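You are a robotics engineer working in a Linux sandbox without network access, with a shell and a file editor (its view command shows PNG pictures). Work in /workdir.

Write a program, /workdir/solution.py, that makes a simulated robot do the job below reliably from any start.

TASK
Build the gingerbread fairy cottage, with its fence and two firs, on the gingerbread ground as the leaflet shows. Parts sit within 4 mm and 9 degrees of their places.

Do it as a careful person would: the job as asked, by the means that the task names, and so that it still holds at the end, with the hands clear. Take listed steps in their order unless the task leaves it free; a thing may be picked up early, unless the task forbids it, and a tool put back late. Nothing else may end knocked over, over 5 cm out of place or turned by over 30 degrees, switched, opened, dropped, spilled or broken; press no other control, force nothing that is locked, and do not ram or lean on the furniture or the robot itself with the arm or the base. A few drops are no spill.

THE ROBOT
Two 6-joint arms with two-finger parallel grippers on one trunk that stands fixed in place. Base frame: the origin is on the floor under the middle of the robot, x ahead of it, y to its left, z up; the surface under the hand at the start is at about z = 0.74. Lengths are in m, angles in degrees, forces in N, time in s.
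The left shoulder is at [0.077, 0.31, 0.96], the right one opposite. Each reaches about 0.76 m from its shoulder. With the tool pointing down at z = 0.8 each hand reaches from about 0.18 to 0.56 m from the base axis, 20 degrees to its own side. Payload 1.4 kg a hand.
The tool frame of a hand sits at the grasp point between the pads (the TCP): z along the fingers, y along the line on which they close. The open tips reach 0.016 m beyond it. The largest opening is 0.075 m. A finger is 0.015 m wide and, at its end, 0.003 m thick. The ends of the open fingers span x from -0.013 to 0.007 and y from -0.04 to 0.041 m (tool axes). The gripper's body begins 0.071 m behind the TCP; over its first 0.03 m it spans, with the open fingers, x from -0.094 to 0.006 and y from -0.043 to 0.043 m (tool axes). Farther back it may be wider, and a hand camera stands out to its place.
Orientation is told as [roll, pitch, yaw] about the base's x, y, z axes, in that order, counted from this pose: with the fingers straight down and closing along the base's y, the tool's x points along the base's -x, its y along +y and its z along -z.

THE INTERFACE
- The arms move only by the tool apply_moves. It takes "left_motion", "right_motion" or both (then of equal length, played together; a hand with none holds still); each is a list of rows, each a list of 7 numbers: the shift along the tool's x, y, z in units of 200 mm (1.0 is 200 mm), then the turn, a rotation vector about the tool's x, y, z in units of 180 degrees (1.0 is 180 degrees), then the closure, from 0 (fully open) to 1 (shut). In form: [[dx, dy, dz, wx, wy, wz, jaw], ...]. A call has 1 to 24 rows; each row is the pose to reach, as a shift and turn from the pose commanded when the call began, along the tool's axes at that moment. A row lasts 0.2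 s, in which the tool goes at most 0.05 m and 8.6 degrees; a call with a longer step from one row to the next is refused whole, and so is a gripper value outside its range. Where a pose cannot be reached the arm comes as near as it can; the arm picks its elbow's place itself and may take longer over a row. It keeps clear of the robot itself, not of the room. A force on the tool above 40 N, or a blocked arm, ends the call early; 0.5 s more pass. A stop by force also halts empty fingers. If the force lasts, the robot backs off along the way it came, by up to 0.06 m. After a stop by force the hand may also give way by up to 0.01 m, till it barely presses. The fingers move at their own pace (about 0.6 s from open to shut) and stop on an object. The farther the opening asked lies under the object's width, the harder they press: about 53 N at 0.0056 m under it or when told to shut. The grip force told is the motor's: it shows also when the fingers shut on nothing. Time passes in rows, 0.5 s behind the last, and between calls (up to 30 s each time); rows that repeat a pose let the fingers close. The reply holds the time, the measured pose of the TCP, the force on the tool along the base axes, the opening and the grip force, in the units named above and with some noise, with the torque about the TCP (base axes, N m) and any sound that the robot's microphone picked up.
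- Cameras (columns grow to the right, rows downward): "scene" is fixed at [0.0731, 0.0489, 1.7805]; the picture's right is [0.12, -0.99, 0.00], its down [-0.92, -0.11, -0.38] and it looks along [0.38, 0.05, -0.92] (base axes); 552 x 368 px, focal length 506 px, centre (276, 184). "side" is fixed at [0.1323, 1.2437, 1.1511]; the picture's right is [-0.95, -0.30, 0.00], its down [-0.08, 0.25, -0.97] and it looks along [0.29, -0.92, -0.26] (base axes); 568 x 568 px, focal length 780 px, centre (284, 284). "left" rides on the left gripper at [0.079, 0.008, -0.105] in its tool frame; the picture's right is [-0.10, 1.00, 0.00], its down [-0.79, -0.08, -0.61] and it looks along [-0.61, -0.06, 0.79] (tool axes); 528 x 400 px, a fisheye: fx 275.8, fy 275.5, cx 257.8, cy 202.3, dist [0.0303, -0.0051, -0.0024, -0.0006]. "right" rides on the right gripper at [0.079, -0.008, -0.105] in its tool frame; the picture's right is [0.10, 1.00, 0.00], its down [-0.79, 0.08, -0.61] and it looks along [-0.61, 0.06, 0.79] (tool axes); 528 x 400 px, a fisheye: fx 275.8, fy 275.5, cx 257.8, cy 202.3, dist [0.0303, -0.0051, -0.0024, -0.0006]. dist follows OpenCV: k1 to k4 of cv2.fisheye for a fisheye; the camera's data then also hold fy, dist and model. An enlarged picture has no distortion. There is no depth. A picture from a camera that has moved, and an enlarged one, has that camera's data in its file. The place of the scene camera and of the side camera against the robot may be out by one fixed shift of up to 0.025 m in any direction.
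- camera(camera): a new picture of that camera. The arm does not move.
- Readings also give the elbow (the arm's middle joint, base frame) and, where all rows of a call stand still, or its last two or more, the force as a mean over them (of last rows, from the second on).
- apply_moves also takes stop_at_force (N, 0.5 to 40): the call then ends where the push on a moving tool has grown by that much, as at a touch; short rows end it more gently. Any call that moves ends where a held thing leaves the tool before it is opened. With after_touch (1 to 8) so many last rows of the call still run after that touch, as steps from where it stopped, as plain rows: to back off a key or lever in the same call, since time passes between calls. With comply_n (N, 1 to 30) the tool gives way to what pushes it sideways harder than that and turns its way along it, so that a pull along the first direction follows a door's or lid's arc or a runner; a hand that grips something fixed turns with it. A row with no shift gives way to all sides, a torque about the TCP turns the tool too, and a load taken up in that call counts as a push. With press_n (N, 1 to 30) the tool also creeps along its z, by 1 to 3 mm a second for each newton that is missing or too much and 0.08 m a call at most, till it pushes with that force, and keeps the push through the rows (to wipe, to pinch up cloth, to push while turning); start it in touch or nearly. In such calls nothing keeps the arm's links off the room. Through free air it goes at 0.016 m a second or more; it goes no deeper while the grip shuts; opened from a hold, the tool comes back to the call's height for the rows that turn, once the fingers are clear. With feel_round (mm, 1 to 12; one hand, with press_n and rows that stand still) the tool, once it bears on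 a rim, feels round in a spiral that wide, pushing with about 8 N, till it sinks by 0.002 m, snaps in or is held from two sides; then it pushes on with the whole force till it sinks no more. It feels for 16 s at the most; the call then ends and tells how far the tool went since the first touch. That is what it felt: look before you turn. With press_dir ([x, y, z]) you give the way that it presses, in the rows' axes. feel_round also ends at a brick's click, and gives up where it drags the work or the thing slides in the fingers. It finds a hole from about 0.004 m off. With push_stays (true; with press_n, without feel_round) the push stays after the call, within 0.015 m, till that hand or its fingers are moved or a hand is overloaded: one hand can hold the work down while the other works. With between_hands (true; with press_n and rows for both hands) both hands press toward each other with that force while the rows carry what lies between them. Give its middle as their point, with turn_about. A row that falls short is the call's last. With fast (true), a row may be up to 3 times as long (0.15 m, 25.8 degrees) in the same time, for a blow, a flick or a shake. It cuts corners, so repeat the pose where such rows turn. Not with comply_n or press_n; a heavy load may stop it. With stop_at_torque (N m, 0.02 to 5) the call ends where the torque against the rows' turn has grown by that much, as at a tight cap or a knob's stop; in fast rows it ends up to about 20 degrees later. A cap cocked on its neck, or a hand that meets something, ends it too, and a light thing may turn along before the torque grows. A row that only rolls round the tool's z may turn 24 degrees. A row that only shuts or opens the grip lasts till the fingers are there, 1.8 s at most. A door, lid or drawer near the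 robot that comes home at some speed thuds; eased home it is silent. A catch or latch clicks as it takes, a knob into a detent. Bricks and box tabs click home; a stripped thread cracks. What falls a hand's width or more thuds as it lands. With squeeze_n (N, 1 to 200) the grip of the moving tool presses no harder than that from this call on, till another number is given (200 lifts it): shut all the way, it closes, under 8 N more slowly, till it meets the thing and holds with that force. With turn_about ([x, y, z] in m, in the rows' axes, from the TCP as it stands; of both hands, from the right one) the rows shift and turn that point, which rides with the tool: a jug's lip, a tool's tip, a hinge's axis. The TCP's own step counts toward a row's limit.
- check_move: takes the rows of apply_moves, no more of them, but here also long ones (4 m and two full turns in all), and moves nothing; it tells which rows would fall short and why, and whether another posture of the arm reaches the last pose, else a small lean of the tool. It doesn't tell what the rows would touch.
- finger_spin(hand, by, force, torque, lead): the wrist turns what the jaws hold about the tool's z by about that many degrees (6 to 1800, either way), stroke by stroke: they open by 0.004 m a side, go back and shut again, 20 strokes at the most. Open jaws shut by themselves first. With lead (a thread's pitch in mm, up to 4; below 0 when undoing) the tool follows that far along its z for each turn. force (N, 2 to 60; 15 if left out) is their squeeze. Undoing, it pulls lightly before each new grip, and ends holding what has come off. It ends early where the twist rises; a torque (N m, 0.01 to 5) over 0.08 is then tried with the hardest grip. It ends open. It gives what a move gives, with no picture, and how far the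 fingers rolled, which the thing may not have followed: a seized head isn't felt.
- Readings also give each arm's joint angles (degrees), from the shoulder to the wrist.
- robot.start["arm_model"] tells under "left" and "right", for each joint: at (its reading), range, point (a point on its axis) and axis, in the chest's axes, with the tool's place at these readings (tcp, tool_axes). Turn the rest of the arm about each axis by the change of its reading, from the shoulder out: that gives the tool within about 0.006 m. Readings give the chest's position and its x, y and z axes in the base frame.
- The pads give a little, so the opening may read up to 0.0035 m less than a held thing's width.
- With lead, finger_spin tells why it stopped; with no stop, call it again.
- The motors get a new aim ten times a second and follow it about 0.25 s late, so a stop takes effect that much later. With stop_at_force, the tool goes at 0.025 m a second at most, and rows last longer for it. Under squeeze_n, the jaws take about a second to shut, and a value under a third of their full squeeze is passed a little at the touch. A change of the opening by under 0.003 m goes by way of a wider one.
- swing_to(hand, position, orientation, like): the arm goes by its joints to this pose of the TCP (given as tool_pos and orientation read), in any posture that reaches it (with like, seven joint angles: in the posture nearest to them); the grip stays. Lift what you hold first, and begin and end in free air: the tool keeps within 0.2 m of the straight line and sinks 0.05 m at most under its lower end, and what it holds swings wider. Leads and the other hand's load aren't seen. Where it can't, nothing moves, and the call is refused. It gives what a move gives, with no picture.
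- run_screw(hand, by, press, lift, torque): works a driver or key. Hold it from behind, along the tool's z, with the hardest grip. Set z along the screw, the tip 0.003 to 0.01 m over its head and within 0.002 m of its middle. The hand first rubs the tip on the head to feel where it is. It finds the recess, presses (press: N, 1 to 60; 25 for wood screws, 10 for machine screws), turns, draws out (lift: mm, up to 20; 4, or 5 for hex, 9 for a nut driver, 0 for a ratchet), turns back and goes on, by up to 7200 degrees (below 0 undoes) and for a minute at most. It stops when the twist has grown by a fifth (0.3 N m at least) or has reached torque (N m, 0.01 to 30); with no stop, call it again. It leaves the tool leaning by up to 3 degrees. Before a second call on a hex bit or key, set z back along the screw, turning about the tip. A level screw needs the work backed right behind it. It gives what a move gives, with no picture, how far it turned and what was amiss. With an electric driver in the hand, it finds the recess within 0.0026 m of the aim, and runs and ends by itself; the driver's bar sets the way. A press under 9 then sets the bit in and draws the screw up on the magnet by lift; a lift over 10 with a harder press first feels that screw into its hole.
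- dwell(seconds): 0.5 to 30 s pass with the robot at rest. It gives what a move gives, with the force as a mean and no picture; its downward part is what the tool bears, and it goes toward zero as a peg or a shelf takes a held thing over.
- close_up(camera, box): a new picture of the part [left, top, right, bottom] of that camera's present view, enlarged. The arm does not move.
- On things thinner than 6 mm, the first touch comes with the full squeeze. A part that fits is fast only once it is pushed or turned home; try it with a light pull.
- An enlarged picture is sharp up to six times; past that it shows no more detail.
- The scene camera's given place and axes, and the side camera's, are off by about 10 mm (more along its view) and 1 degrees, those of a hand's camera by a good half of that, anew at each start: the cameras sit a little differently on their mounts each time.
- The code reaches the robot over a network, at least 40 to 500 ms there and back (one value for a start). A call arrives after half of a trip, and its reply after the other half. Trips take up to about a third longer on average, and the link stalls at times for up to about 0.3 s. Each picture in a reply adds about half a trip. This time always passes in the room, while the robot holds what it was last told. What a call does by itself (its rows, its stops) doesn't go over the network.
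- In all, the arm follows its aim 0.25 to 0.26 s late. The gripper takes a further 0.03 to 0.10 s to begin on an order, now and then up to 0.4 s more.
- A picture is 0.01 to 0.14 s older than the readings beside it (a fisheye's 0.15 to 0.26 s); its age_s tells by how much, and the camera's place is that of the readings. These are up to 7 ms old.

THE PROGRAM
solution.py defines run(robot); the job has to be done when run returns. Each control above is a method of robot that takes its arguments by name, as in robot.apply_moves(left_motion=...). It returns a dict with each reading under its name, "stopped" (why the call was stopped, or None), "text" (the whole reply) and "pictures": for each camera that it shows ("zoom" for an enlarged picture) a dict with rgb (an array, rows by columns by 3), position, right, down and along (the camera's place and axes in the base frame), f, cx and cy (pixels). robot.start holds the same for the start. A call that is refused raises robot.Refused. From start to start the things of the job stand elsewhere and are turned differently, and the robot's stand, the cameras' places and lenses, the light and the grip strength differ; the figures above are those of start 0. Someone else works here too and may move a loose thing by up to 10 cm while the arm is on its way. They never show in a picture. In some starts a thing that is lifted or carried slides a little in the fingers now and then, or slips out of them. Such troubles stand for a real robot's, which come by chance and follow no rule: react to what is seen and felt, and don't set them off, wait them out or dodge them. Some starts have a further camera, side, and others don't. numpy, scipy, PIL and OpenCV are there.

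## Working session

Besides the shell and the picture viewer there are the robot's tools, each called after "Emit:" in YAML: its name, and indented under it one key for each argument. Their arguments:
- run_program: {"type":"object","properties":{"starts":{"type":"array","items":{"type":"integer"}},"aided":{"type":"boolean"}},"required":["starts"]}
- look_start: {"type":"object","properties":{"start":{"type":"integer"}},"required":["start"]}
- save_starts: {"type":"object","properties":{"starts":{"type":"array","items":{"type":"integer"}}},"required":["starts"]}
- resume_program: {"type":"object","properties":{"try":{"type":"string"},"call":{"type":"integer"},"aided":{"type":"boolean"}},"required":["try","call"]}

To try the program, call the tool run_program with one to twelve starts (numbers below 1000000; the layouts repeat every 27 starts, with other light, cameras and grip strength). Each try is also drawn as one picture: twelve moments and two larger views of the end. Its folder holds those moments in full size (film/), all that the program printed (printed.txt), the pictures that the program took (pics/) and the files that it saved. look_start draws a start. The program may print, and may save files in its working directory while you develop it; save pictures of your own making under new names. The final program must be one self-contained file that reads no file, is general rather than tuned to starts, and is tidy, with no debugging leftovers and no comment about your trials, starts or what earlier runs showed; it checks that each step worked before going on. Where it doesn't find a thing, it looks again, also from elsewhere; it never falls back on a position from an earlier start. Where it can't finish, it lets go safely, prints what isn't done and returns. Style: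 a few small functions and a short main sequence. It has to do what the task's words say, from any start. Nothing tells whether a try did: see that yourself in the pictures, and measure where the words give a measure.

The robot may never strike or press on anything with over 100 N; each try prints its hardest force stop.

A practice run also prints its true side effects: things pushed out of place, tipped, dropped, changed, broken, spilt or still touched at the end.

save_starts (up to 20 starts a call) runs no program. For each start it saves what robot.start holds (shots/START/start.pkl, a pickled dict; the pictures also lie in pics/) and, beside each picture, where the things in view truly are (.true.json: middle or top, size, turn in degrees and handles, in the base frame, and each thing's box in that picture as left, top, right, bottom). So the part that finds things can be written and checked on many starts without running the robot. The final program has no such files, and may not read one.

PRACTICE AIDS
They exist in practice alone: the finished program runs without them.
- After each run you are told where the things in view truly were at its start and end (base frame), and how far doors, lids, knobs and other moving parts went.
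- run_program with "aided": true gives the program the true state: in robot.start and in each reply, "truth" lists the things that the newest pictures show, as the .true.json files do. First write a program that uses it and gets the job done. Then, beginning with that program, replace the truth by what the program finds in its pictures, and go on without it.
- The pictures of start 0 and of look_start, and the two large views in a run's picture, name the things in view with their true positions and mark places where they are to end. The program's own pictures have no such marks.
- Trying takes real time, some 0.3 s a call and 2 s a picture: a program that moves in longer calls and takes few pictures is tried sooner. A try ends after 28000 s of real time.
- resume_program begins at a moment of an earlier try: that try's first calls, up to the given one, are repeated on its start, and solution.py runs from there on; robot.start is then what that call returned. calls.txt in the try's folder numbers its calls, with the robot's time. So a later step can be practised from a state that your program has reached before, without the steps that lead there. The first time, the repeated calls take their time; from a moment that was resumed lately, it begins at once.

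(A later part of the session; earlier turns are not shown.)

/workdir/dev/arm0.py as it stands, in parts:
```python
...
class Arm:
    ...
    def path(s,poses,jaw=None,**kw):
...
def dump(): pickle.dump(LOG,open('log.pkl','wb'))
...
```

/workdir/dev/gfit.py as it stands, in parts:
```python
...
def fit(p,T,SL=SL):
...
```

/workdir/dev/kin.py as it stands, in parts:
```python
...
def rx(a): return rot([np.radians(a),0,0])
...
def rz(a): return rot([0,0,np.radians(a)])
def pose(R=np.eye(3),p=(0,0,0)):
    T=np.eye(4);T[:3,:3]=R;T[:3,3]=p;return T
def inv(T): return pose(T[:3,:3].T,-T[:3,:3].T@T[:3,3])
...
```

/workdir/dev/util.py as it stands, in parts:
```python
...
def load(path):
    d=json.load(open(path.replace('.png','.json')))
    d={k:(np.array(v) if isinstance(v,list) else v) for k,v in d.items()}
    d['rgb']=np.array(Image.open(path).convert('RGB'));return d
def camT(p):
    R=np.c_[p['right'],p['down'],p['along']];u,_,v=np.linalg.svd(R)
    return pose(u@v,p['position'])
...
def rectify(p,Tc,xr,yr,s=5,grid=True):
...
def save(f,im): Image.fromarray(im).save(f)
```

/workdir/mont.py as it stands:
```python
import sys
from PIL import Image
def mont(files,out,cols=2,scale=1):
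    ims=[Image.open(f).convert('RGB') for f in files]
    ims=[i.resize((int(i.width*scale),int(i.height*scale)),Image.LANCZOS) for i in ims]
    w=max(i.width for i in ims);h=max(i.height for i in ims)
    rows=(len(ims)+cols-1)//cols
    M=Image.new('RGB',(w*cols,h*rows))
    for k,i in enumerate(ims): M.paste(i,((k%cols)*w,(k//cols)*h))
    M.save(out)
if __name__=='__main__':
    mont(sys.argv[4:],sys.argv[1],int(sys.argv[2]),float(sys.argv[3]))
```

Emit:
run_program:
  starts: [9,11,6,8]
  aided: true

```text
start 9: the program crashed; ended at 115 s after 73 calls; force stops 0; side effects: hut fir tip is still touched; picture: runs/006_start9/film.png
truly, at the start (base frame, m): gingerbread ground middle [0.359, -0.022, 0.751], turned 11.0 degrees; doorway gable middle [0.487, 0.331, 0.811], turned -87.0 degrees; window gable middle [0.536, 0.333, 0.811], turned -87.0 degrees; cottage door middle [0.34, -0.245, 0.775], turned -98.0 degrees; cottage fence middle [0.327, -0.342, 0.771], turned -98.0 degrees; cottage wall middle [0.382, 0.326, 0.776], turned -87.0 degrees; forked fir half middle [0.389, -0.262, 0.788], turned -98.0 degrees; pointed fir half middle [0.438, -0.269, 0.792], turned -98.0 degrees; cottage wall middle [0.432, 0.328, 0.776], turned -87.0 degrees; forked fir half middle [0.375, -0.365, 0.788], turned -98.0 degrees; pointed fir half middle [0.424, -0.372, 0.792], turned -98.0 degrees; cottage roof middle [0.227, 0.378, 0.76], turned -111.0 degrees; cottage roof middle [0.232, 0.226, 0.76], turned 39.0 degrees; wafer ridge roll middle [0.529, -0.337, 0.746], turned -19.0 degrees; marble roof board middle [0.241, 0.284, 0.744], turned -89.0 degrees; marble wafer board middle [0.248, -0.28, 0.748], turned -90.0 degrees
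truly, at the end (base frame, m): gingerbread ground middle [0.359, -0.022, 0.751], turned 11.0 degrees; doorway gable middle [0.487, 0.331, 0.811], turned -87.0 degrees; window gable middle [0.536, 0.333, 0.811], turned -87.0 degrees; cottage door middle [0.382, 0.011, 0.765], turned -2.0 degrees; cottage fence middle [0.409, -0.002, 0.769], turned 5.0 degrees; cottage wall middle [0.382, 0.326, 0.776], turned -87.0 degrees; forked fir half middle [0.435, 0.003, 0.773], turned 13.0 degrees; pointed fir half middle [0.361, -0.083, 0.946], turned -2.0 degrees; cottage wall middle [0.432, 0.328, 0.776], turned -87.0 degrees; forked fir half middle [0.375, -0.366, 0.788], turned -99.0 degrees; pointed fir half middle [0.425, -0.373, 0.792], turned -99.0 degrees; cottage roof middle [0.227, 0.378, 0.76], turned -111.0 degrees; cottage roof middle [0.232, 0.226, 0.76], turned 39.0 degrees; wafer ridge roll middle [0.529, -0.337, 0.746], turned -19.0 degrees; marble roof board middle [0.241, 0.284, 0.744], turned -89.0 degrees; marble wafer board middle [0.248, -0.28, 0.748], turned -90.0 degrees
cottage door 0.0047 19.8
25
25
cottage fence 0.0054 23.6
25
25
forked fir half 0.0053 21.1
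25
25
pointed fir half 0.0055 22.0
25
25
Traceback (most recent call last):
  File "solution.py", line 48, in run
    jgo(A,down((.38+.03*i,.02*s,.77+h),0));A.grip(0);A.go(down((.38,.05*s,.95),0))
    ~~~^^^^^^^^^^^^^^^^^^^^^^^^^^^^^^^^^^^
  File "/workdir/dev/arm0.py", line 49, in jgo
    ps=jpath(arm,T);return arm.path(ps+[ps[-1]]*hold,jaw,**kw)
  File "/workdir/dev/arm0.py", line 44, in jpath
    a=ik(arm.name,arm.cmd);b=ik(arm.name,T);assert margin(arm.name,T)>0,(ik(arm.name,T),T)
                                                   ^^^^^^^^^^^^^^^^^^^^
AssertionError: (None, array([[-1.   ,  0.   ,  0.   ,  0.47 ],
       [ 0.   ,  1.   ,  0.   , -0.02 ],
       [ 0.   ,  0.   , -1.   ,  0.862],
       [ 0.   ,  0.   ,  0.   ,  1.   ]]))

start 11: the program crashed; ended at 72 s after 54 calls; force stops 0; side effects: hut back is still touched; picture: runs/006_start11/film.png
truly, at the start (base frame, m): gingerbread ground middle [0.402, 0.006, 0.751], turned -91.0 degrees; doorway gable middle [0.424, 0.318, 0.811], turned -87.0 degrees; window gable middle [0.474, 0.321, 0.811], turned -87.0 degrees; cottage door middle [0.346, -0.229, 0.775], turned -91.0 degrees; cottage fence middle [0.344, -0.326, 0.771], turned -91.0 degrees; cottage wall middle [0.32, 0.312, 0.776], turned -87.0 degrees; forked fir half middle [0.396, -0.24, 0.788], turned -91.0 degrees; pointed fir half middle [0.446, -0.241, 0.792], turned -91.0 degrees; cottage wall middle [0.37, 0.315, 0.776], turned -87.0 degrees; forked fir half middle [0.394, -0.344, 0.788], turned -91.0 degrees; pointed fir half middle [0.444, -0.345, 0.792], turned -91.0 degrees; cottage roof middle [0.219, 0.42, 0.76], turned -1.0 degrees; cottage roof middle [0.216, 0.27, 0.76], turned -1.0 degrees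; wafer ridge roll middle [0.665, -0.317, 0.746], turned -179.0 degrees; marble wafer board middle [0.248, -0.28, 0.748], turned -90.0 degrees; fir drying rack middle [0.395, -0.292, 0.749], turned -91.0 degrees
truly, at the end (base frame, m): gingerbread ground middle [0.402, 0.006, 0.751], turned -91.0 degrees; doorway gable middle [0.406, 0.091, 0.765], turned -176.0 degrees; window gable middle [0.359, 0.08, 0.925], turned -176.0 degrees; cottage door middle [0.346, -0.229, 0.775], turned -91.0 degrees; cottage fence middle [0.344, -0.326, 0.771], turned -91.0 degrees; cottage wall middle [0.383, -0.014, 0.765], turned -176.0 degrees; forked fir half middle [0.396, -0.24, 0.788], turned -91.0 degrees; pointed fir half middle [0.446, -0.241, 0.792], turned -91.0 degrees; cottage wall middle [0.373, 0.315, 0.776], turned -85.0 degrees; forked fir half middle [0.394, -0.344, 0.788], turned -91.0 degrees; pointed fir half middle [0.444, -0.345, 0.792], turned -91.0 degrees; cottage roof middle [0.219, 0.42, 0.76], turned -1.0 degrees; cottage roof middle [0.216, 0.27, 0.76], turned -1.0 degrees; wafer ridge roll middle [0.665, -0.317, 0.746], turned -179.0 degrees; moss brownie middle [0.288, -0.53, 0.758], turned -90.0 degrees; marble wafer board middle [0.248, -0.28, 0.748], turned -90.0 degrees
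cottage wall 0.0045 17.6
25
25
doorway gable 0.0051 48.8
25
25
window gable 0.0057 23.7
25
25
Traceback (most recent call last):
  File "solution.py", line 48, in run
    jgo(A,down((.38+.03*i,.02*s,.77+h),0));A.grip(0);A.go(down((.38,.05*s,.95),0))
    ~~~^^^^^^^^^^^^^^^^^^^^^^^^^^^^^^^^^^^
  File "/workdir/dev/arm0.py", line 49, in jgo
    ps=jpath(arm,T);return arm.path(ps+[ps[-1]]*hold,jaw,**kw)
  File "/workdir/dev/arm0.py", line 44, in jpath
    a=ik(arm.name,arm.cmd);b=ik(arm.name,T);assert margin(arm.name,T)>0,(ik(arm.name,T),T)
                                                   ^^^^^^^^^^^^^^^^^^^^
AssertionError: (None, array([[-1.  ,  0.  ,  0.  ,  0.44],
       [ 0.  ,  1.  ,  0.  ,  0.02],
       [ 0.  ,  0.  , -1.  ,  0.9 ],
       [ 0.  ,  0.  ,  0.  ,  1.  ]]))

start 6: the program ran to its end; ended at 124 s after 66 calls; force stops 0; side effects: none; picture: runs/006_start6/film.png
truly, at the start (base frame, m): gingerbread ground middle [0.402, 0.057, 0.751], turned -165.0 degrees; doorway gable middle [0.501, 0.368, 0.811], turned -77.0 degrees; window gable middle [0.55, 0.38, 0.811], turned -77.0 degrees; cottage door middle [0.429, -0.195, 0.775], turned -74.0 degrees; cottage fence middle [0.456, -0.288, 0.771], turned -74.0 degrees; cottage wall middle [0.4, 0.344, 0.776], turned -77.0 degrees; forked fir half middle [0.479, -0.19, 0.788], turned -74.0 degrees; pointed fir half middle [0.527, -0.176, 0.792], turned -74.0 degrees; cottage wall middle [0.448, 0.356, 0.776], turned -77.0 degrees; forked fir half middle [0.509, -0.29, 0.788], turned -74.0 degrees; pointed fir half middle [0.557, -0.276, 0.792], turned -74.0 degrees; cottage roof middle [0.266, 0.437, 0.76], turned 2.0 degrees; cottage roof middle [0.27, 0.287, 0.76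], turned 2.0 degrees; wafer ridge roll middle [0.364, -0.176, 0.747], turned -172.0 degrees; marble roof board middle [0.268, 0.362, 0.744], turned -88.0 degrees; moss brownie middle [0.338, -0.48, 0.758], turned -90.0 degrees
truly, at the end (base frame, m): gingerbread ground middle [0.402, 0.057, 0.751], turned -165.0 degrees; doorway gable middle [0.501, 0.368, 0.811], turned -77.0 degrees; window gable middle [0.55, 0.38, 0.811], turned -77.0 degrees; cottage door middle [0.429, -0.195, 0.775], turned -74.0 degrees; cottage fence middle [0.456, -0.288, 0.771], turned -74.0 degrees; cottage wall middle [0.4, 0.344, 0.776], turned -77.0 degrees; forked fir half middle [0.479, -0.19, 0.788], turned -74.0 degrees; pointed fir half middle [0.527, -0.176, 0.792], turned -74.0 degrees; cottage wall middle [0.448, 0.356, 0.776], turned -77.0 degrees; forked fir half middle [0.509, -0.29, 0.788], turned -74.0 degrees; pointed fir half middle [0.557, -0.276, 0.792], turned -74.0 degrees; cottage roof middle [0.266, 0.437, 0.76], turned 2.0 degrees; cottage roof middle [0.27, 0.287, 0.76], turned 2.0 degrees; wafer ridge roll middle [0.364, -0.176, 0.747], turned -172.0 degrees; marble roof board middle [0.268, 0.362, 0.744], turned -88.0 degrees; moss brownie middle [0.338, -0.48, 0.758], turned -90.0 degrees

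start 8: the program ran to its end; ended at 126 s after 66 calls; force stops 0; side effects: none; picture: runs/006_start8/film.png
truly, at the start (base frame, m): gingerbread ground middle [0.476, 0.065, 0.751], turned -93.0 degrees; doorway gable middle [0.515, 0.381, 0.811], turned -100.0 degrees; window gable middle [0.564, 0.373, 0.811], turned -100.0 degrees; cottage door middle [0.476, -0.213, 0.775], turned -100.0 degrees; cottage fence middle [0.46, -0.308, 0.771], turned -100.0 degrees; cottage wall middle [0.412, 0.399, 0.776], turned -100.0 degrees; forked fir half middle [0.524, -0.231, 0.788], turned -100.0 degrees; pointed fir half middle [0.573, -0.239, 0.792], turned -100.0 degrees; cottage wall middle [0.461, 0.391, 0.776], turned -100.0 degrees; forked fir half middle [0.506, -0.333, 0.788], turned -100.0 degrees; pointed fir half middle [0.555, -0.342, 0.792], turned -100.0 degrees; cottage roof middle [0.284, 0.369, 0.76], turned -155.0 degrees; cottage roof middle [0.255, 0.217, 0.76], turned -176.0 degrees; wafer ridge roll middle [0.289, -0.143, 0.761], turned -78.0 degrees; moss brownie middle [0.338, -0.48, 0.758], turned -90.0 degrees; marble roof board middle [0.284, 0.331, 0.744], turned -91.0 degrees
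truly, at the end (base frame, m): gingerbread ground middle [0.476, 0.065, 0.751], turned -93.0 degrees; doorway gable middle [0.515, 0.381, 0.811], turned -100.0 degrees; window gable middle [0.564, 0.373, 0.811], turned -100.0 degrees; cottage door middle [0.476, -0.213, 0.775], turned -100.0 degrees; cottage fence middle [0.46, -0.308, 0.771], turned -100.0 degrees; cottage wall middle [0.412, 0.399, 0.776], turned -100.0 degrees; forked fir half middle [0.524, -0.231, 0.788], turned -100.0 degrees; pointed fir half middle [0.573, -0.239, 0.792], turned -100.0 degrees; cottage wall middle [0.461, 0.391, 0.776], turned -100.0 degrees; forked fir half middle [0.506, -0.333, 0.788], turned -100.0 degrees; pointed fir half middle [0.555, -0.342, 0.792], turned -100.0 degrees; cottage roof middle [0.284, 0.369, 0.76], turned -155.0 degrees; cottage roof middle [0.255, 0.217, 0.76], turned -176.0 degrees; wafer ridge roll middle [0.289, -0.143, 0.761], turned -78.0 degrees; moss brownie middle [0.338, -0.48, 0.758], turned -90.0 degrees; marble roof board middle [0.284, 0.331, 0.744], turned -91.0 degrees
```

```bash
cd /workdir/dev; python3 - <<'E'
from util import *
import pickle
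ims=[]
for s in(11,9):
    import glob
    fs=sorted(glob.glob(f'../runs/006_start{s}/pics/*.png'))[4:]
    print([f.split('/')[-1][:-4] for f in fs])
    z=[f for f in fs if 'zoom' in f]
    ims+=[z[i] for i in range(0,len(z),3)]
import sys;sys.path.insert(0,'..')
from mont import mont
mont(ims,'../v/a.png',4,.85)
E
```

```text
['002_left', '007_left', '011_right', '012_zoom', '014_right', '015_zoom', '016_left', '017_zoom', '025_left', '029_left', '034_right', '035_zoom', '037_right', '038_zoom', '039_left', '040_zoom', '048_left', '052_left', '056_right', '057_zoom', '060_right', '061_zoom', '062_left', '063_zoom']
['002_right', '007_right', '011_left', '012_zoom', '015_left', '016_zoom', '017_right', '018_zoom', '026_right', '031_right', '035_left', '036_zoom', '038_left', '039_zoom', '040_right', '041_zoom', '049_right', '054_right', '058_left', '059_zoom', '062_left', '063_zoom', '064_right', '065_zoom', '073_right', '078_right', '082_left', '083_zoom', '085_left', '086_zoom', '087_right', '088_zoom']
```

View /workdir/v/a.png

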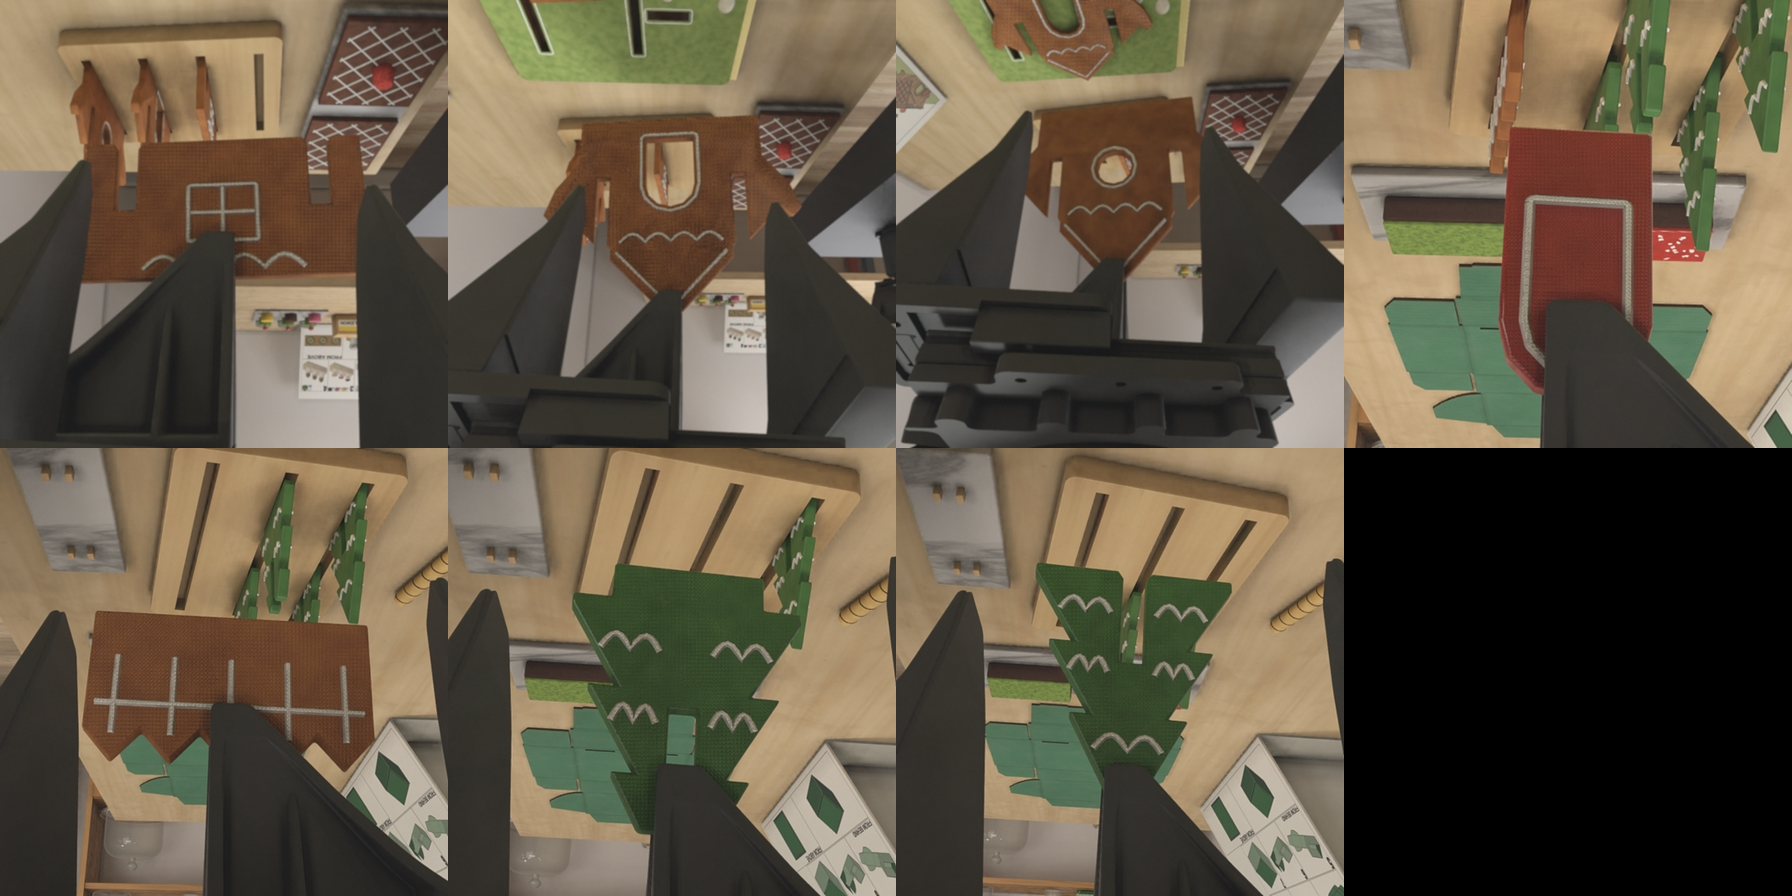

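```bash
cd /workdir/dev; cat > faces.py <<'E'
from util import *
F={'wall':(11,['012','015'],.06),'dgab':(11,['035','038'],.13),'wgab':(11,['057','061'],.13),'door':(9,['012','016'],.058),'fence':(9,['036','039'],.05),'fork':(9,['059','063'],.084),'point':(9,['083','086'],.092)}
def views(n):
    s,fs,h=F[n];sg=1 if s==11 else -1
    W=pose(rz(0 if sg>0 else 180),(.36,.08*sg,.994-h))
    out=[]
    for f in fs:
        p=load(f'../runs/006_start{s}/pics/{f}_zoom.png');out.append((p,inv(camT(p))@W))
    return out
FACE=pose(rx(90),(0,-.0035,0))
E
python3 - <<'E'
from faces import *
def r(n,k,xr,yr,s): p,T=views(n)[k];return rectify(p,T@FACE,xr,yr,s)
a=np.hstack([r('dgab',0,(-90,90),(-15,140),5),r('wgab',1,(-90,90),(-15,140),5)])
b=np.hstack([r('wall',1,(-70,70),(-15,75),7.2),r('fence',0,(-55,55),(-15,75),7.2)])
save('../v/a.png',np.vstack([a,b[:,:a.shape[1]]]))
E
```

```text
(no output)
```

View /workdir/v/a.png

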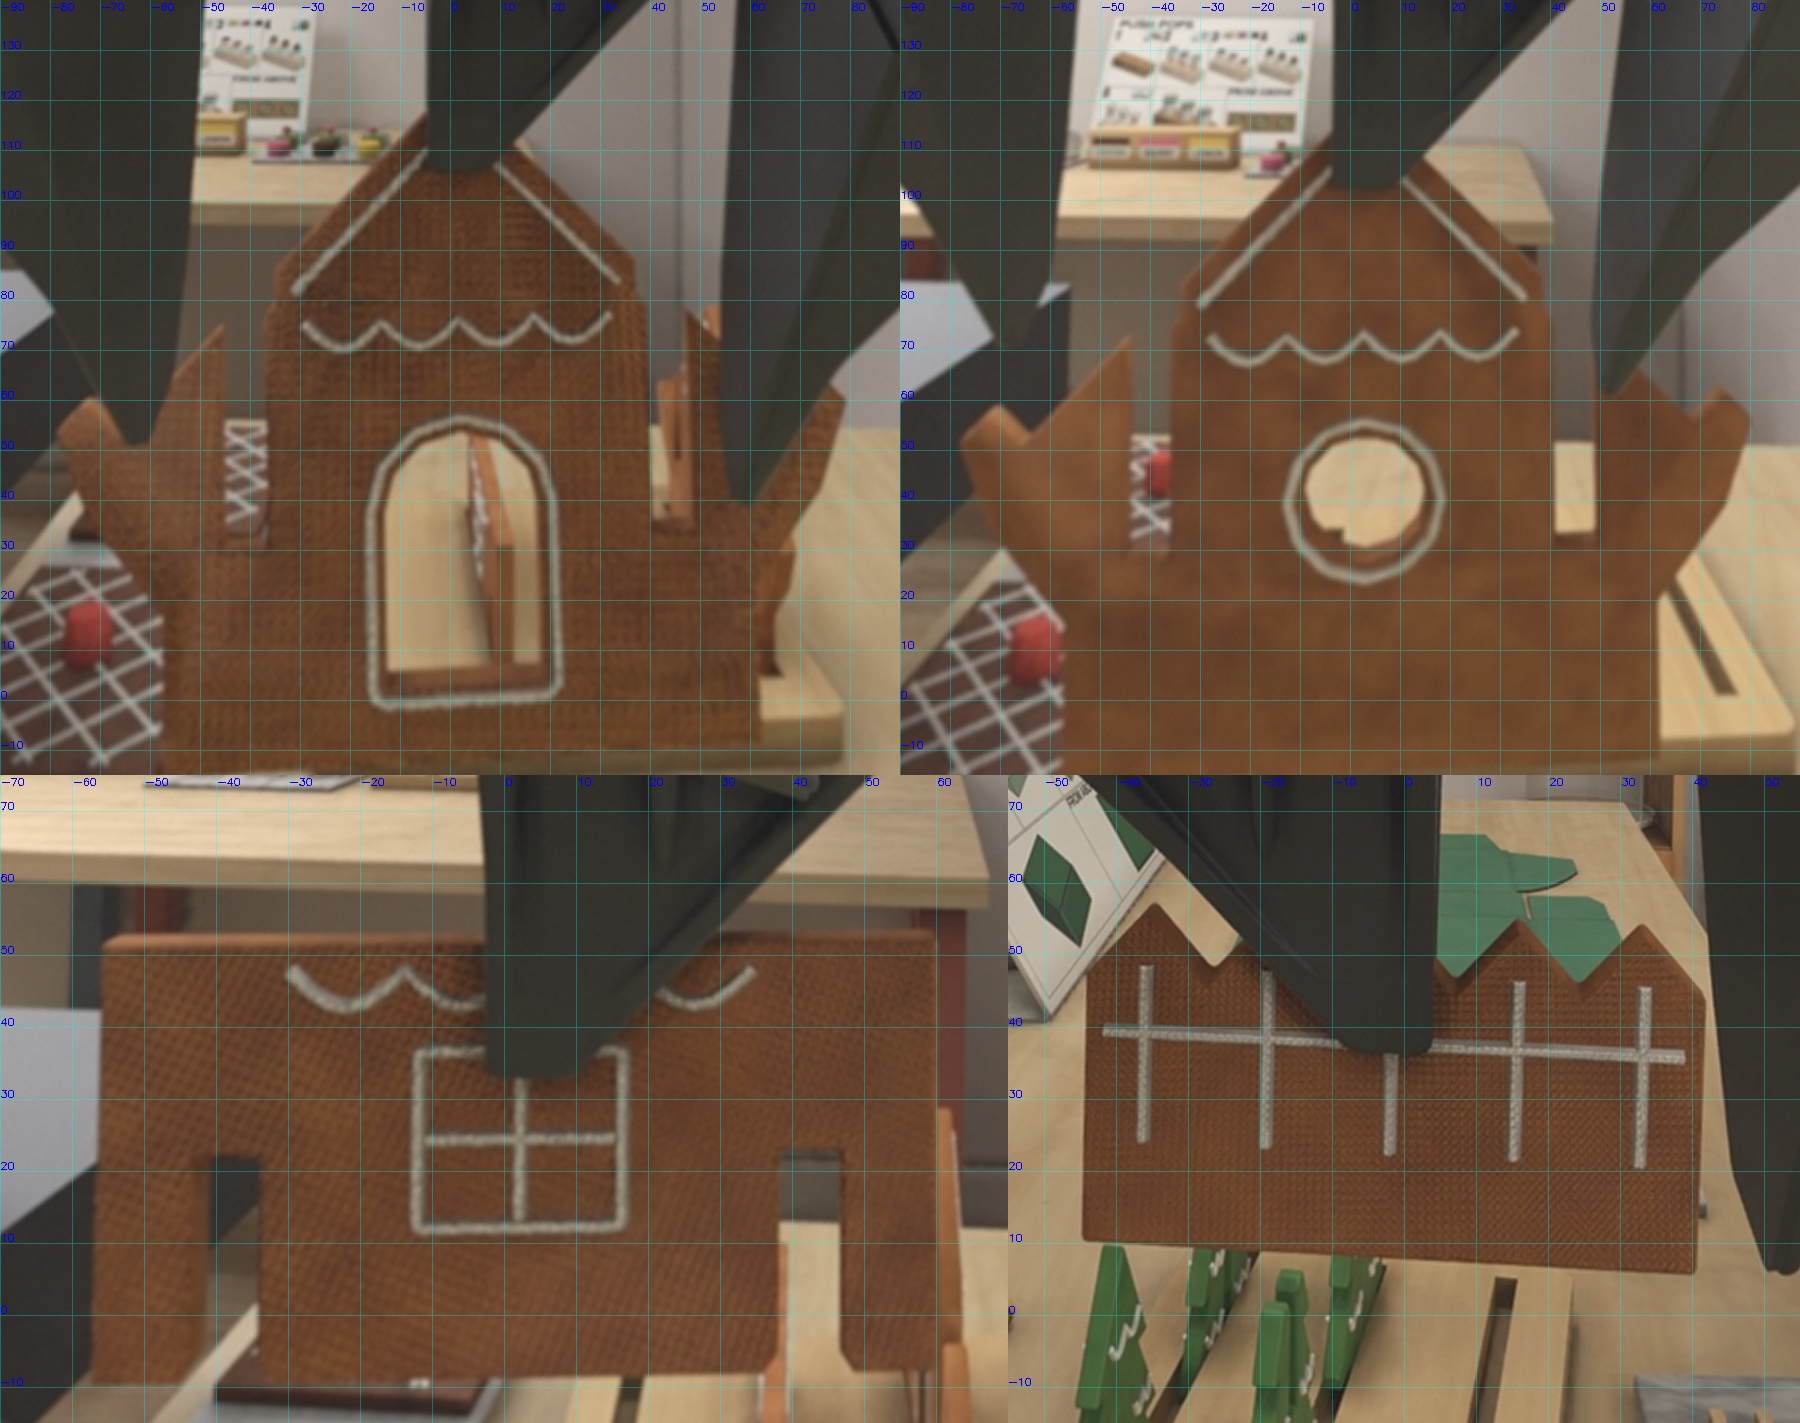

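```bash
cd /workdir/dev; python3 - <<'E'
from faces import *
def r(n,k,xr,yr,s): p,T=views(n)[k];return rectify(p,T@FACE,xr,yr,s)
a=np.hstack([r('fork',0,(-48,42),(0,105),7),r('point',0,(-48,42),(0,105),7),r('door',0,(-25,25),(0,105),7)])
save('../v/a.png',a)
E
```

```text
(no output)
```

View /workdir/v/a.png

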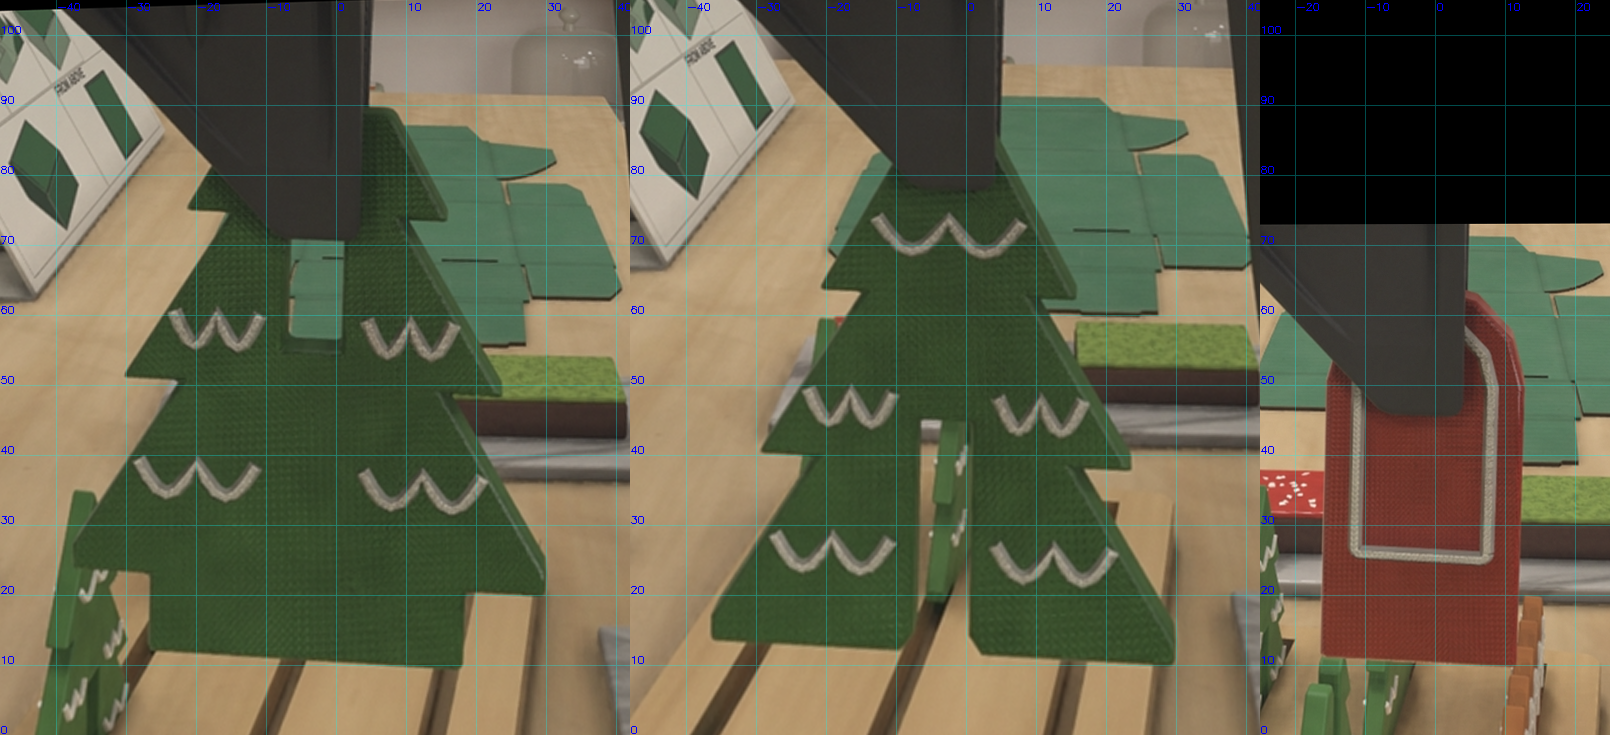

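```bash
cd /workdir/dev
sed -i 's/^SL=.*/SL=np.array([[-55,65,61,6],[-55,-15,61,6],[-76,-41,6,18],[0,-80,48,6],[95,52,27,6],[98,-45,27,6]],float)/' gfit.py
cat > cal1.py <<'E'
from gfit import *
import pickle
D={}
for s in (6,8):
    prev=None
    for e in pickle.load(open(f'../runs/006_start{s}/log.pkl','rb')):
        if e[0]=='move': cmd=e[2]
        if e[0]=='pic':
            p=e[3];g=[t for t in e[7] if t['name']=='gingerbread ground']
            if not g: continue
            g=g[0];G=pose(rz(g['yaw']),(*g['centre'][:2],.762))
            T,m=fit(p,inv(camT(p))@G)
            X=inv(e[4])@camT(p)
            D.setdefault((s,e[1]),[]).append(dict(T=T,G=G,Tm=e[4],C=camT(p),X=X,q=e[5],cmd=cmd,n=m['ok'].sum(),res=np.median(abs(m['res']))))
pickle.dump(D,open('cal.pkl','wb'))
for k,v in D.items(): print(k,[(d['n'],round(d['res'],2)) for d in v])
E
python3 cal1.py 2>&1 | sed 's/np.int64//g; s/np.float64//g'
cat > cal2.py <<'E'
from gfit import *
import pickle
D=pickle.load(open('cal.pkl','rb'))
def jac(h,q):
    T=fk(h,q);J=np.zeros((6,6))
    for i in range(6):
        d=np.zeros(6);d[i]=1e-3;U=fk(h,q+d);J[:3,i]=(U[:3,3]-T[:3,3])/1e-3;J[3:,i]=Rot.from_matrix(U[:3,:3]@T[:3,:3].T).as_rotvec()/1e-3
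    return J
def lg(T): return np.r_[T[:3,3]*1e3,np.degrees(Rot.from_matrix(T[:3,:3]).as_rotvec())]
for (s,h),v in D.items():
    X=v[0]['X']
    pq=None
    for d in v:
        d['Tm']=d['C']@inv(X);d['q']=ik(h,d['Tm']);d['dir']=np.sign(d['q']-pq) if pq is not None else np.zeros(6);pq=d['q']
        q=d['q'];a2=np.radians(q[1]);a3=np.radians(q[1]+q[2]-BEND);a4=np.radians(q[1:4].sum())
        g4=np.sin(a4)*(.074+.07*np.cos(np.radians(q[4]-90)));g3=g4+.25*1.3*np.sin(a3);g2=g3+.264*2*np.sin(a2)
        d['g']=np.array([0,g2,g3,g4,np.cos(a4)*np.sin(np.radians(q[4]-90))*.07,0])*2
    v=[d for d in v if d['n']>200 and d['res']<.25]
    for name,use in [('off',0),('off+grav',1),('off+back',2),('all',3),('off+base',4),('all+base',7)]:
        def f(x,prior=True):
            r=[]
            for d in v:
                q=d['q']+x[:6]+(x[15:21]*d['g'] if use&1 else 0)+(x[21:27]*d['dir'] if use&2 else 0)
                B=pose(rot(np.radians([x[27],x[28],0])),(0,0,x[29]/1e3)) if use&4 else np.eye(4)
                Tt=B@fk(h,q);C=Tt@X@pose(rot(np.radians(x[6:9])),x[9:12]/1e3)
                G=d['G']@pose(rz(x[12]),(x[13]/1e3,x[14]/1e3,0))
                Tv=G@inv(d['T'])@inv(C)@Tt
                e=np.r_[(Tv[:3,3]-Tt[:3,3])*1e3,np.degrees(Rot.from_matrix(Tv[:3,:3]@Tt[:3,:3].T).as_rotvec())*3];r.append(e)
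            r=np.array(r)
            return np.r_[r.ravel(),x*.03,x[12:15]*2] if prior else r
        x=least_squares(f,np.zeros(30)).x;r=f(x,False)
        print(s,h,len(v),name,'rms',(r.std(0)/[1,1,1,3,3,3]).round(2),'dq',x[:6].round(1),'cam',x[6:12].round(1),*(['g',x[15:21].round(1)] if use&1 else []),*(['b',x[21:27].round(2)] if use&2 else []),*(['B',x[27:].round(1)] if use&4 else []))
E
python3 cal2.py
```

```text
(6, 'left') [((328), (0.1)), ((298), (0.13)), ((333), (0.14)), ((334), (0.14)), ((321), (0.14)), ((326), (0.15)), ((321), (0.14)), ((315), (0.13)), ((312), (0.15)), ((334), (0.1)), ((289), (0.14)), ((270), (0.11)), ((332), (0.14)), ((332), (0.13)), ((301), (0.1)), ((264), (0.09))]
(6, 'right') [((311), (0.08)), ((280), (0.12)), ((273), (0.14)), ((212), (0.48)), ((322), (0.14)), ((326), (0.14)), ((260), (0.09)), ((326), (0.14)), ((271), (0.11)), ((301), (0.14)), ((319), (0.13)), ((329), (0.14)), ((334), (0.15)), ((334), (0.16)), ((267), (0.15)), ((288), (0.14))]
(8, 'left') [((301), (0.11)), ((332), (0.11)), ((319), (0.13)), ((334), (0.12)), ((334), (0.13)), ((332), (0.12)), ((288), (0.09)), ((329), (0.12)), ((271), (0.08)), ((334), (0.11)), ((276), (0.12)), ((334), (0.12)), ((334), (0.12)), ((304), (0.11)), ((334), (0.13)), ((274), (0.13))]
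(8, 'right') [((293), (0.14)), ((318), (0.17)), ((207), (0.11)), ((334), (0.13)), ((310), (0.12)), ((334), (0.12)), ((334), (0.16)), ((292), (0.16)), ((265), (0.1)), ((330), (0.13)), ((250), (0.12)), ((309), (0.14)), ((327), (0.15)), ((253), (0.12)), ((314), (0.14)), ((285), (0.1))]
6 left 16 off rms [0.72 0.72 1.03 0.13 0.12 0.15] dq [-1.2 -0.3  1.2 -0.9 -1.9  3.8] cam [  0.    1.5  -1.   -1.    0.1 -12.6]
6 left 16 off+grav rms [0.66 0.75 0.59 0.12 0.12 0.14] dq [-1.2 -1.5  1.7 -0.8 -1.9  4.2] cam [  0.1   1.3  -0.7  -0.1  -0.7 -11. ] g [ 0.   0.7 -0.6  3.5  3.1  0. ]
6 left 16 off+back rms [0.73 0.49 1.02 0.13 0.1  0.08] dq [-1.2 -0.2  1.3 -1.  -1.9  2. ] cam [  0.    2.6  -2.4  -5.    0.8 -12.7] b [-0.09 -0.01 -0.05  0.01 -0.03 -0.07]
6 left 16 all rms [0.68 0.6  0.56 0.11 0.12 0.08] dq [-1.2 -1.4  2.2 -0.9 -1.9  2.8] cam [  0.1   2.1  -1.9  -3.3  -0.  -11.4] g [ 0.   0.7 -1.3  3.7  2.6 -0. ] b [-0.07 -0.05 -0.06  0.02 -0.02 -0.07]
6 left 16 off+base rms [0.64 0.64 0.64 0.14 0.12 0.13] dq [-1.6  0.3  0.3 -0.6 -2.   4.4] cam [  0.    1.2  -0.6   0.4  -0.5 -11.7] B [ 0.  -0.3 -0.4]
6 left 16 all+base rms [0.43 0.33 0.39 0.09 0.06 0.06] dq [-1.6 -0.1  0.3 -0.4 -2.   3.3] cam [  0.1   1.8  -1.5  -2.   -0.8 -10.5] g [-0.   0.3 -0.2  3.9  2.5  0. ] b [-0.11 -0.02  0.    0.01 -0.03 -0.06] B [-0.  -0.3 -0.3]
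6 right 15 off rms [4.73 2.92 2.65 0.19 0.31 0.27] dq [ 2.  -1.9  2.2 -5.7  0.4 -1.7] cam [ -0.6   1.1  -0.7  -6.5  -2.2 -10.5]
6 right 15 off+grav rms [4.45 2.69 1.   0.45 0.56 0.26] dq [  1.8  -6.6   2.8  -4.9  -0.1 -22.7] cam [ -0.4 -11.7  15.6  40.1   1.5  -0.5] g [ 0.   2.4  0.9 -8.3 16.5  0. ]
6 right 15 off+back rms [3.91 2.67 2.6  0.31 0.51 0.34] dq [ 1.7 -2.6  3.  -5.7  0.2 -2.2] cam [-0.4  1.3 -0.7 -4.8 -3.2 -9.7] b [ 0.18 -0.13 -0.4   0.41  0.02 -0.09]
6 right 15 all rms [3.48 2.69 1.37 0.46 0.62 0.38] dq [  1.5  -6.9   4.4  -4.7  -0.3 -15.8] cam [-0.2 -7.1  9.8 25.5 -4.4 -0.8] g [ 0.   2.2 -0.9 -7.2 18.6 -0. ] b [ 0.2  -0.28 -0.56 -0.11  0.02 -0.08]
6 right 15 off+base rms [3.56 1.28 0.64 0.12 0.19 0.14] dq [  1.    2.3  -3.   -4.   -0.1 -11.2] cam [-0.3 -4.9  6.6 15.6 -3.4 -6. ] B [ 0.7 -1.4  0.8]
6 right 15 all+base rms [3.12 1.33 0.95 0.1  0.19 0.12] dq [  0.8   1.8  -2.6  -3.9  -0.3 -11.4] cam [-0.3 -4.9  6.8 16.7 -4.4 -4.1] g [ 0.  -0.1  0.4 -2.6  5.8 -0. ] b [-0.03 -0.21 -0.41 -0.13 -0.02 -0.03] B [ 0.6 -1.4  1.1]
8 left 16 off rms [0.77 0.85 0.88 0.09 0.09 0.1 ] dq [-0.   0.6 -0.6  1.2  0.8  2.1] cam [ -0.7  -1.1   1.3  -2.7  -1.1 -10.4]
8 left 16 off+grav rms [0.61 0.85 0.85 0.11 0.1  0.1 ] dq [-0.   0.9 -0.5  1.2  0.9  1.7] cam [-0.7 -0.9  0.9 -3.7 -1.5 -9.9] g [ 0.  -0.2 -0.5  3.6  0.1  0. ]
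8 left 16 off+back rms [0.71 0.56 0.83 0.07 0.09 0.09] dq [-0.1  0.9 -0.8  1.2  0.8  1. ] cam [ -0.6  -0.5   0.4  -5.2  -0.7 -11.5] b [-0.11 -0.02  0.06 -0.02 -0.01 -0.05]
8 left 16 all rms [0.58 0.56 0.78 0.11 0.09 0.09] dq [-0.1  1.1 -1.1  1.2  0.8  0.7] cam [ -0.7  -0.3   0.1  -6.   -1.  -11. ] g [-0.  -0.1  0.1  2.5  1.3 -0. ] b [-0.1  -0.01  0.06 -0.01  0.01 -0.06]
8 left 16 off+base rms [0.5  0.73 0.34 0.08 0.07 0.1 ] dq [-1.   0.1 -0.3  1.3  0.5  1.6] cam [ -0.7  -0.8   0.7  -3.8  -0.5 -11.4] B [ 0.5 -0.1 -4.3]
8 left 16 all+base rms [0.39 0.49 0.31 0.07 0.05 0.08] dq [-0.9  0.2 -0.4  1.4  0.5  1.2] cam [ -0.7  -0.6   0.5  -4.6  -0.  -12.4] g [ 0.   0.1 -0.4  1.7 -0.4  0. ] b [-0.1  -0.    0.03 -0.01 -0.01 -0.04] B [ 0.4 -0.1 -5.8]
8 right 16 off rms [0.77 2.48 1.09 0.09 0.15 0.12] dq [ 0.5 -0.7  1.3 -1.8 -0.2  1.2] cam [-0.5  2.6 -4.2 -3.7  2.3  8.3]
8 right 16 off+grav rms [0.81 2.31 0.71 0.08 0.18 0.12] dq [ 0.5 -2.5  1.  -1.9 -0.1  0.7] cam [-0.5  2.3 -3.7 -2.5  1.2 10.3] g [ 0.   0.9  0.8  3.4 -0.2  0. ]
8 right 16 off+back rms [0.75 2.45 1.01 0.08 0.15 0.1 ] dq [ 0.5 -0.7  1.4 -1.8 -0.2  0.9] cam [-0.5  2.4 -3.9 -2.9  2.6  8.1] b [-0.05  0.02 -0.05 -0.06  0.04 -0.02]
8 right 16 all rms [0.78 2.28 0.75 0.09 0.18 0.1 ] dq [ 0.5 -2.4  0.9 -2.  -0.1  1.5] cam [-0.5  2.8 -4.3 -4.   1.4 10.2] g [ 0.   0.9  1.   4.   0.6 -0. ] b [-0.03 -0.03 -0.04  0.03  0.02 -0.04]
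8 right 16 off+base rms [0.71 2.53 0.68 0.08 0.14 0.1 ] dq [-0.2 -0.2  1.1 -1.9 -0.5  0.7] cam [-0.5  2.2 -3.7 -2.7  1.6  9.3] B [-0.2 -0.4  1.1]
8 right 16 all+base rms [0.67 2.32 0.33 0.07 0.17 0.07] dq [-0.2 -2.1  1.1 -1.9 -0.5  0.8] cam [-0.5  2.3 -3.7 -2.7  1.2 10.6] g [0.  0.8 0.3 5.1 1.1 0. ] b [-0.03 -0.03 -0.04  0.04  0.02 -0.04] B [-0.3 -0.3 -1.9]
```

```bash
cd /workdir/dev; cat > cal3.py <<'E'
exec(open('cal2.py').read().replace("[('off',0),('off+grav',1),('off+back',2),('all',3),('off+base',4),('all+base',7)]","[('off+base',4)]").replace("x=least_squares(f,np.zeros(30)).x;r=f(x,False)","x=least_squares(f,np.zeros(30),loss='soft_l1',f_scale=.5).x;r=f(x,False)\n        if h=='right': print(np.c_[r,[d['q'] for d in v]].round(1))"))
E
python3 cal3.py
```

```text
6 left 16 off+base rms [0.58 0.65 0.55 0.15 0.11 0.13] dq [-2.   0.4  0.3 -0.6 -2.2  4.6] cam [  0.    1.2  -0.6   0.6  -0.5 -11.7] B [ 0.1 -0.4 -0.9]
[[ -0.    0.   -0.4  -0.3  -0.    0.3  37.1  50.3  53.9  78.9  78.1  74.4]
 [  0.4   0.4  -0.3   0.1   0.2  -0.4  39.7  40.4  58.   60.   84.4 -30.8]
 [  9.7   1.4  -0.7   0.5  -0.3  -0.   30.4  12.2 113.8  32.8  79.4  93.6]
 [ -0.1  -0.    0.8   0.7   1.   -0.6  59.6  29.4  82.8  52.9 105.  -18.8]
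 [ -0.4  -0.3  -0.6   0.1  -0.2   0.4  35.7  17.4  97.   50.6  73.5  44.9]
 [ -2.1  -0.1  -0.2  -0.3  -0.4   0.5  29.8  34.1  80.1  43.5  77.6  79.5]
 [  1.9   0.    1.2   0.    0.2  -0.3  50.8  44.   58.7  72.1  79.5  10.7]
 [ 11.    3.    0.2   0.1   0.9   0.4  43.4  16.  104.9  40.4  91.7  74.7]
 [ -1.5  -0.2  -0.    0.2   0.1   0.3  38.4  19.1 104.3  31.   87.4  46.3]
 [ -1.   -0.2  -0.   -0.6  -0.6   0.3  26.8  28.2  99.8  37.3  68.3  50.4]
 [  0.2  -1.3   0.1   0.    0.2  -0.1  38.9  47.3  64.1  59.   80.8 105.5]
 [ -0.8   0.2   0.8  -0.4  -0.6  -0.4  38.   13.7 102.5  50.5  72.7 -53.6]
 [ -0.7  -0.2   0.2   0.7   0.5  -0.4  50.   19.4 102.8  43.1  94.1 -42.1]
 [  8.8   2.9   0.2  -0.3   0.1   0.4  28.6  25.9 102.4  24.8  77.6 109.8]
 [ -0.   -1.3  -0.6  -0.1  -0.5  -0.1  34.6  51.1  43.5  75.3  74.2  44.7]]
6 right 15 off+base rms [4.19 1.22 0.54 0.12 0.16 0.12] dq [ 0.8  2.1 -1.5 -5.3 -0.4 -5. ] cam [ -0.3  -1.1   1.6  -0.   -2.5 -10. ] B [ 0.5 -1.4  1.9]
8 left 16 off+base rms [0.45 0.71 0.19 0.07 0.07 0.1 ] dq [-1.3  0.2 -0.3  1.3  0.4  2. ] cam [ -0.7  -1.    0.9  -2.9  -0.6 -11.3] B [ 0.6 -0.2 -5. ]
[[ -0.7   0.9   0.1   0.2   0.5   0.3  52.4  40.2  65.7  57.2 102.9 -26.6]
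 [ -0.4   0.4   0.1  -0.2  -0.2   0.3  31.   33.   74.6  59.1  72.7  39.7]
 [ -1.3   0.4  -0.2  -0.4  -0.2   0.3  26.2  54.4  44.4  59.3  76.4  76.2]
 [  0.8  -1.    0.1   0.1  -0.1  -0.3  36.9  28.7  87.   45.6  89.7  68.9]
 [ -0.1   0.   -0.   -0.1  -0.1   0.2  33.2  32.9  83.9  37.9  85.1  41.4]
 [ -0.1   0.3   0.   -0.1  -0.5   0.2  23.7  44.1  73.2  49.4  67.6  47. ]
 [  0.2  -0.5   1.   -0.2  -0.5  -0.5  32.7  28.3  82.4  57.7  71.3 -59.1]
 [  0.    0.5   0.6   0.3   0.1  -0.2  43.1  31.   85.2  48.3  92.3 -48.9]
 [ -0.2  -0.1  -0.2  -0.    0.2   0.3  25.2  40.7  79.   34.3  75.9 106.5]
 [  1.2  -0.4  -0.1   0.    0.6  -0.4  47.   52.5  52.5  57.   96.3  29.2]
 [  0.7  11.5   0.   -0.1  -0.3   0.1  18.1  58.3  47.9  73.   63.   72.5]
 [  0.1  -0.9  -0.5   0.1   0.5   0.1  44.7  39.2  72.8  42.4 102.3  57.8]
 [  0.1  -0.2   0.2   0.3  -0.2   0.1  29.6  34.   71.5  72.9  86.8  66.6]
 [ -0.1  -0.2  -0.2  -0.1   0.1  -0.4  54.8  53.4  44.2  67.6  98.1 -60.5]
 [  0.1  -0.2  -0.4   0.    0.6  -0.1  36.1  41.4  61.5  48.   87.  -48.6]
 [ -0.   -0.2  -0.    0.3  -0.6  -0.5  45.4  53.7  55.2  63.3  85.7 -83.3]]
8 right 16 off+base rms [0.57 2.84 0.35 0.07 0.13 0.1 ] dq [-0.4  0.6  0.2 -1.8 -0.6 -1.3] cam [-0.5  1.1 -2.3  1.   2.9  7.9] B [-0.2 -0.5  0.6]
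```

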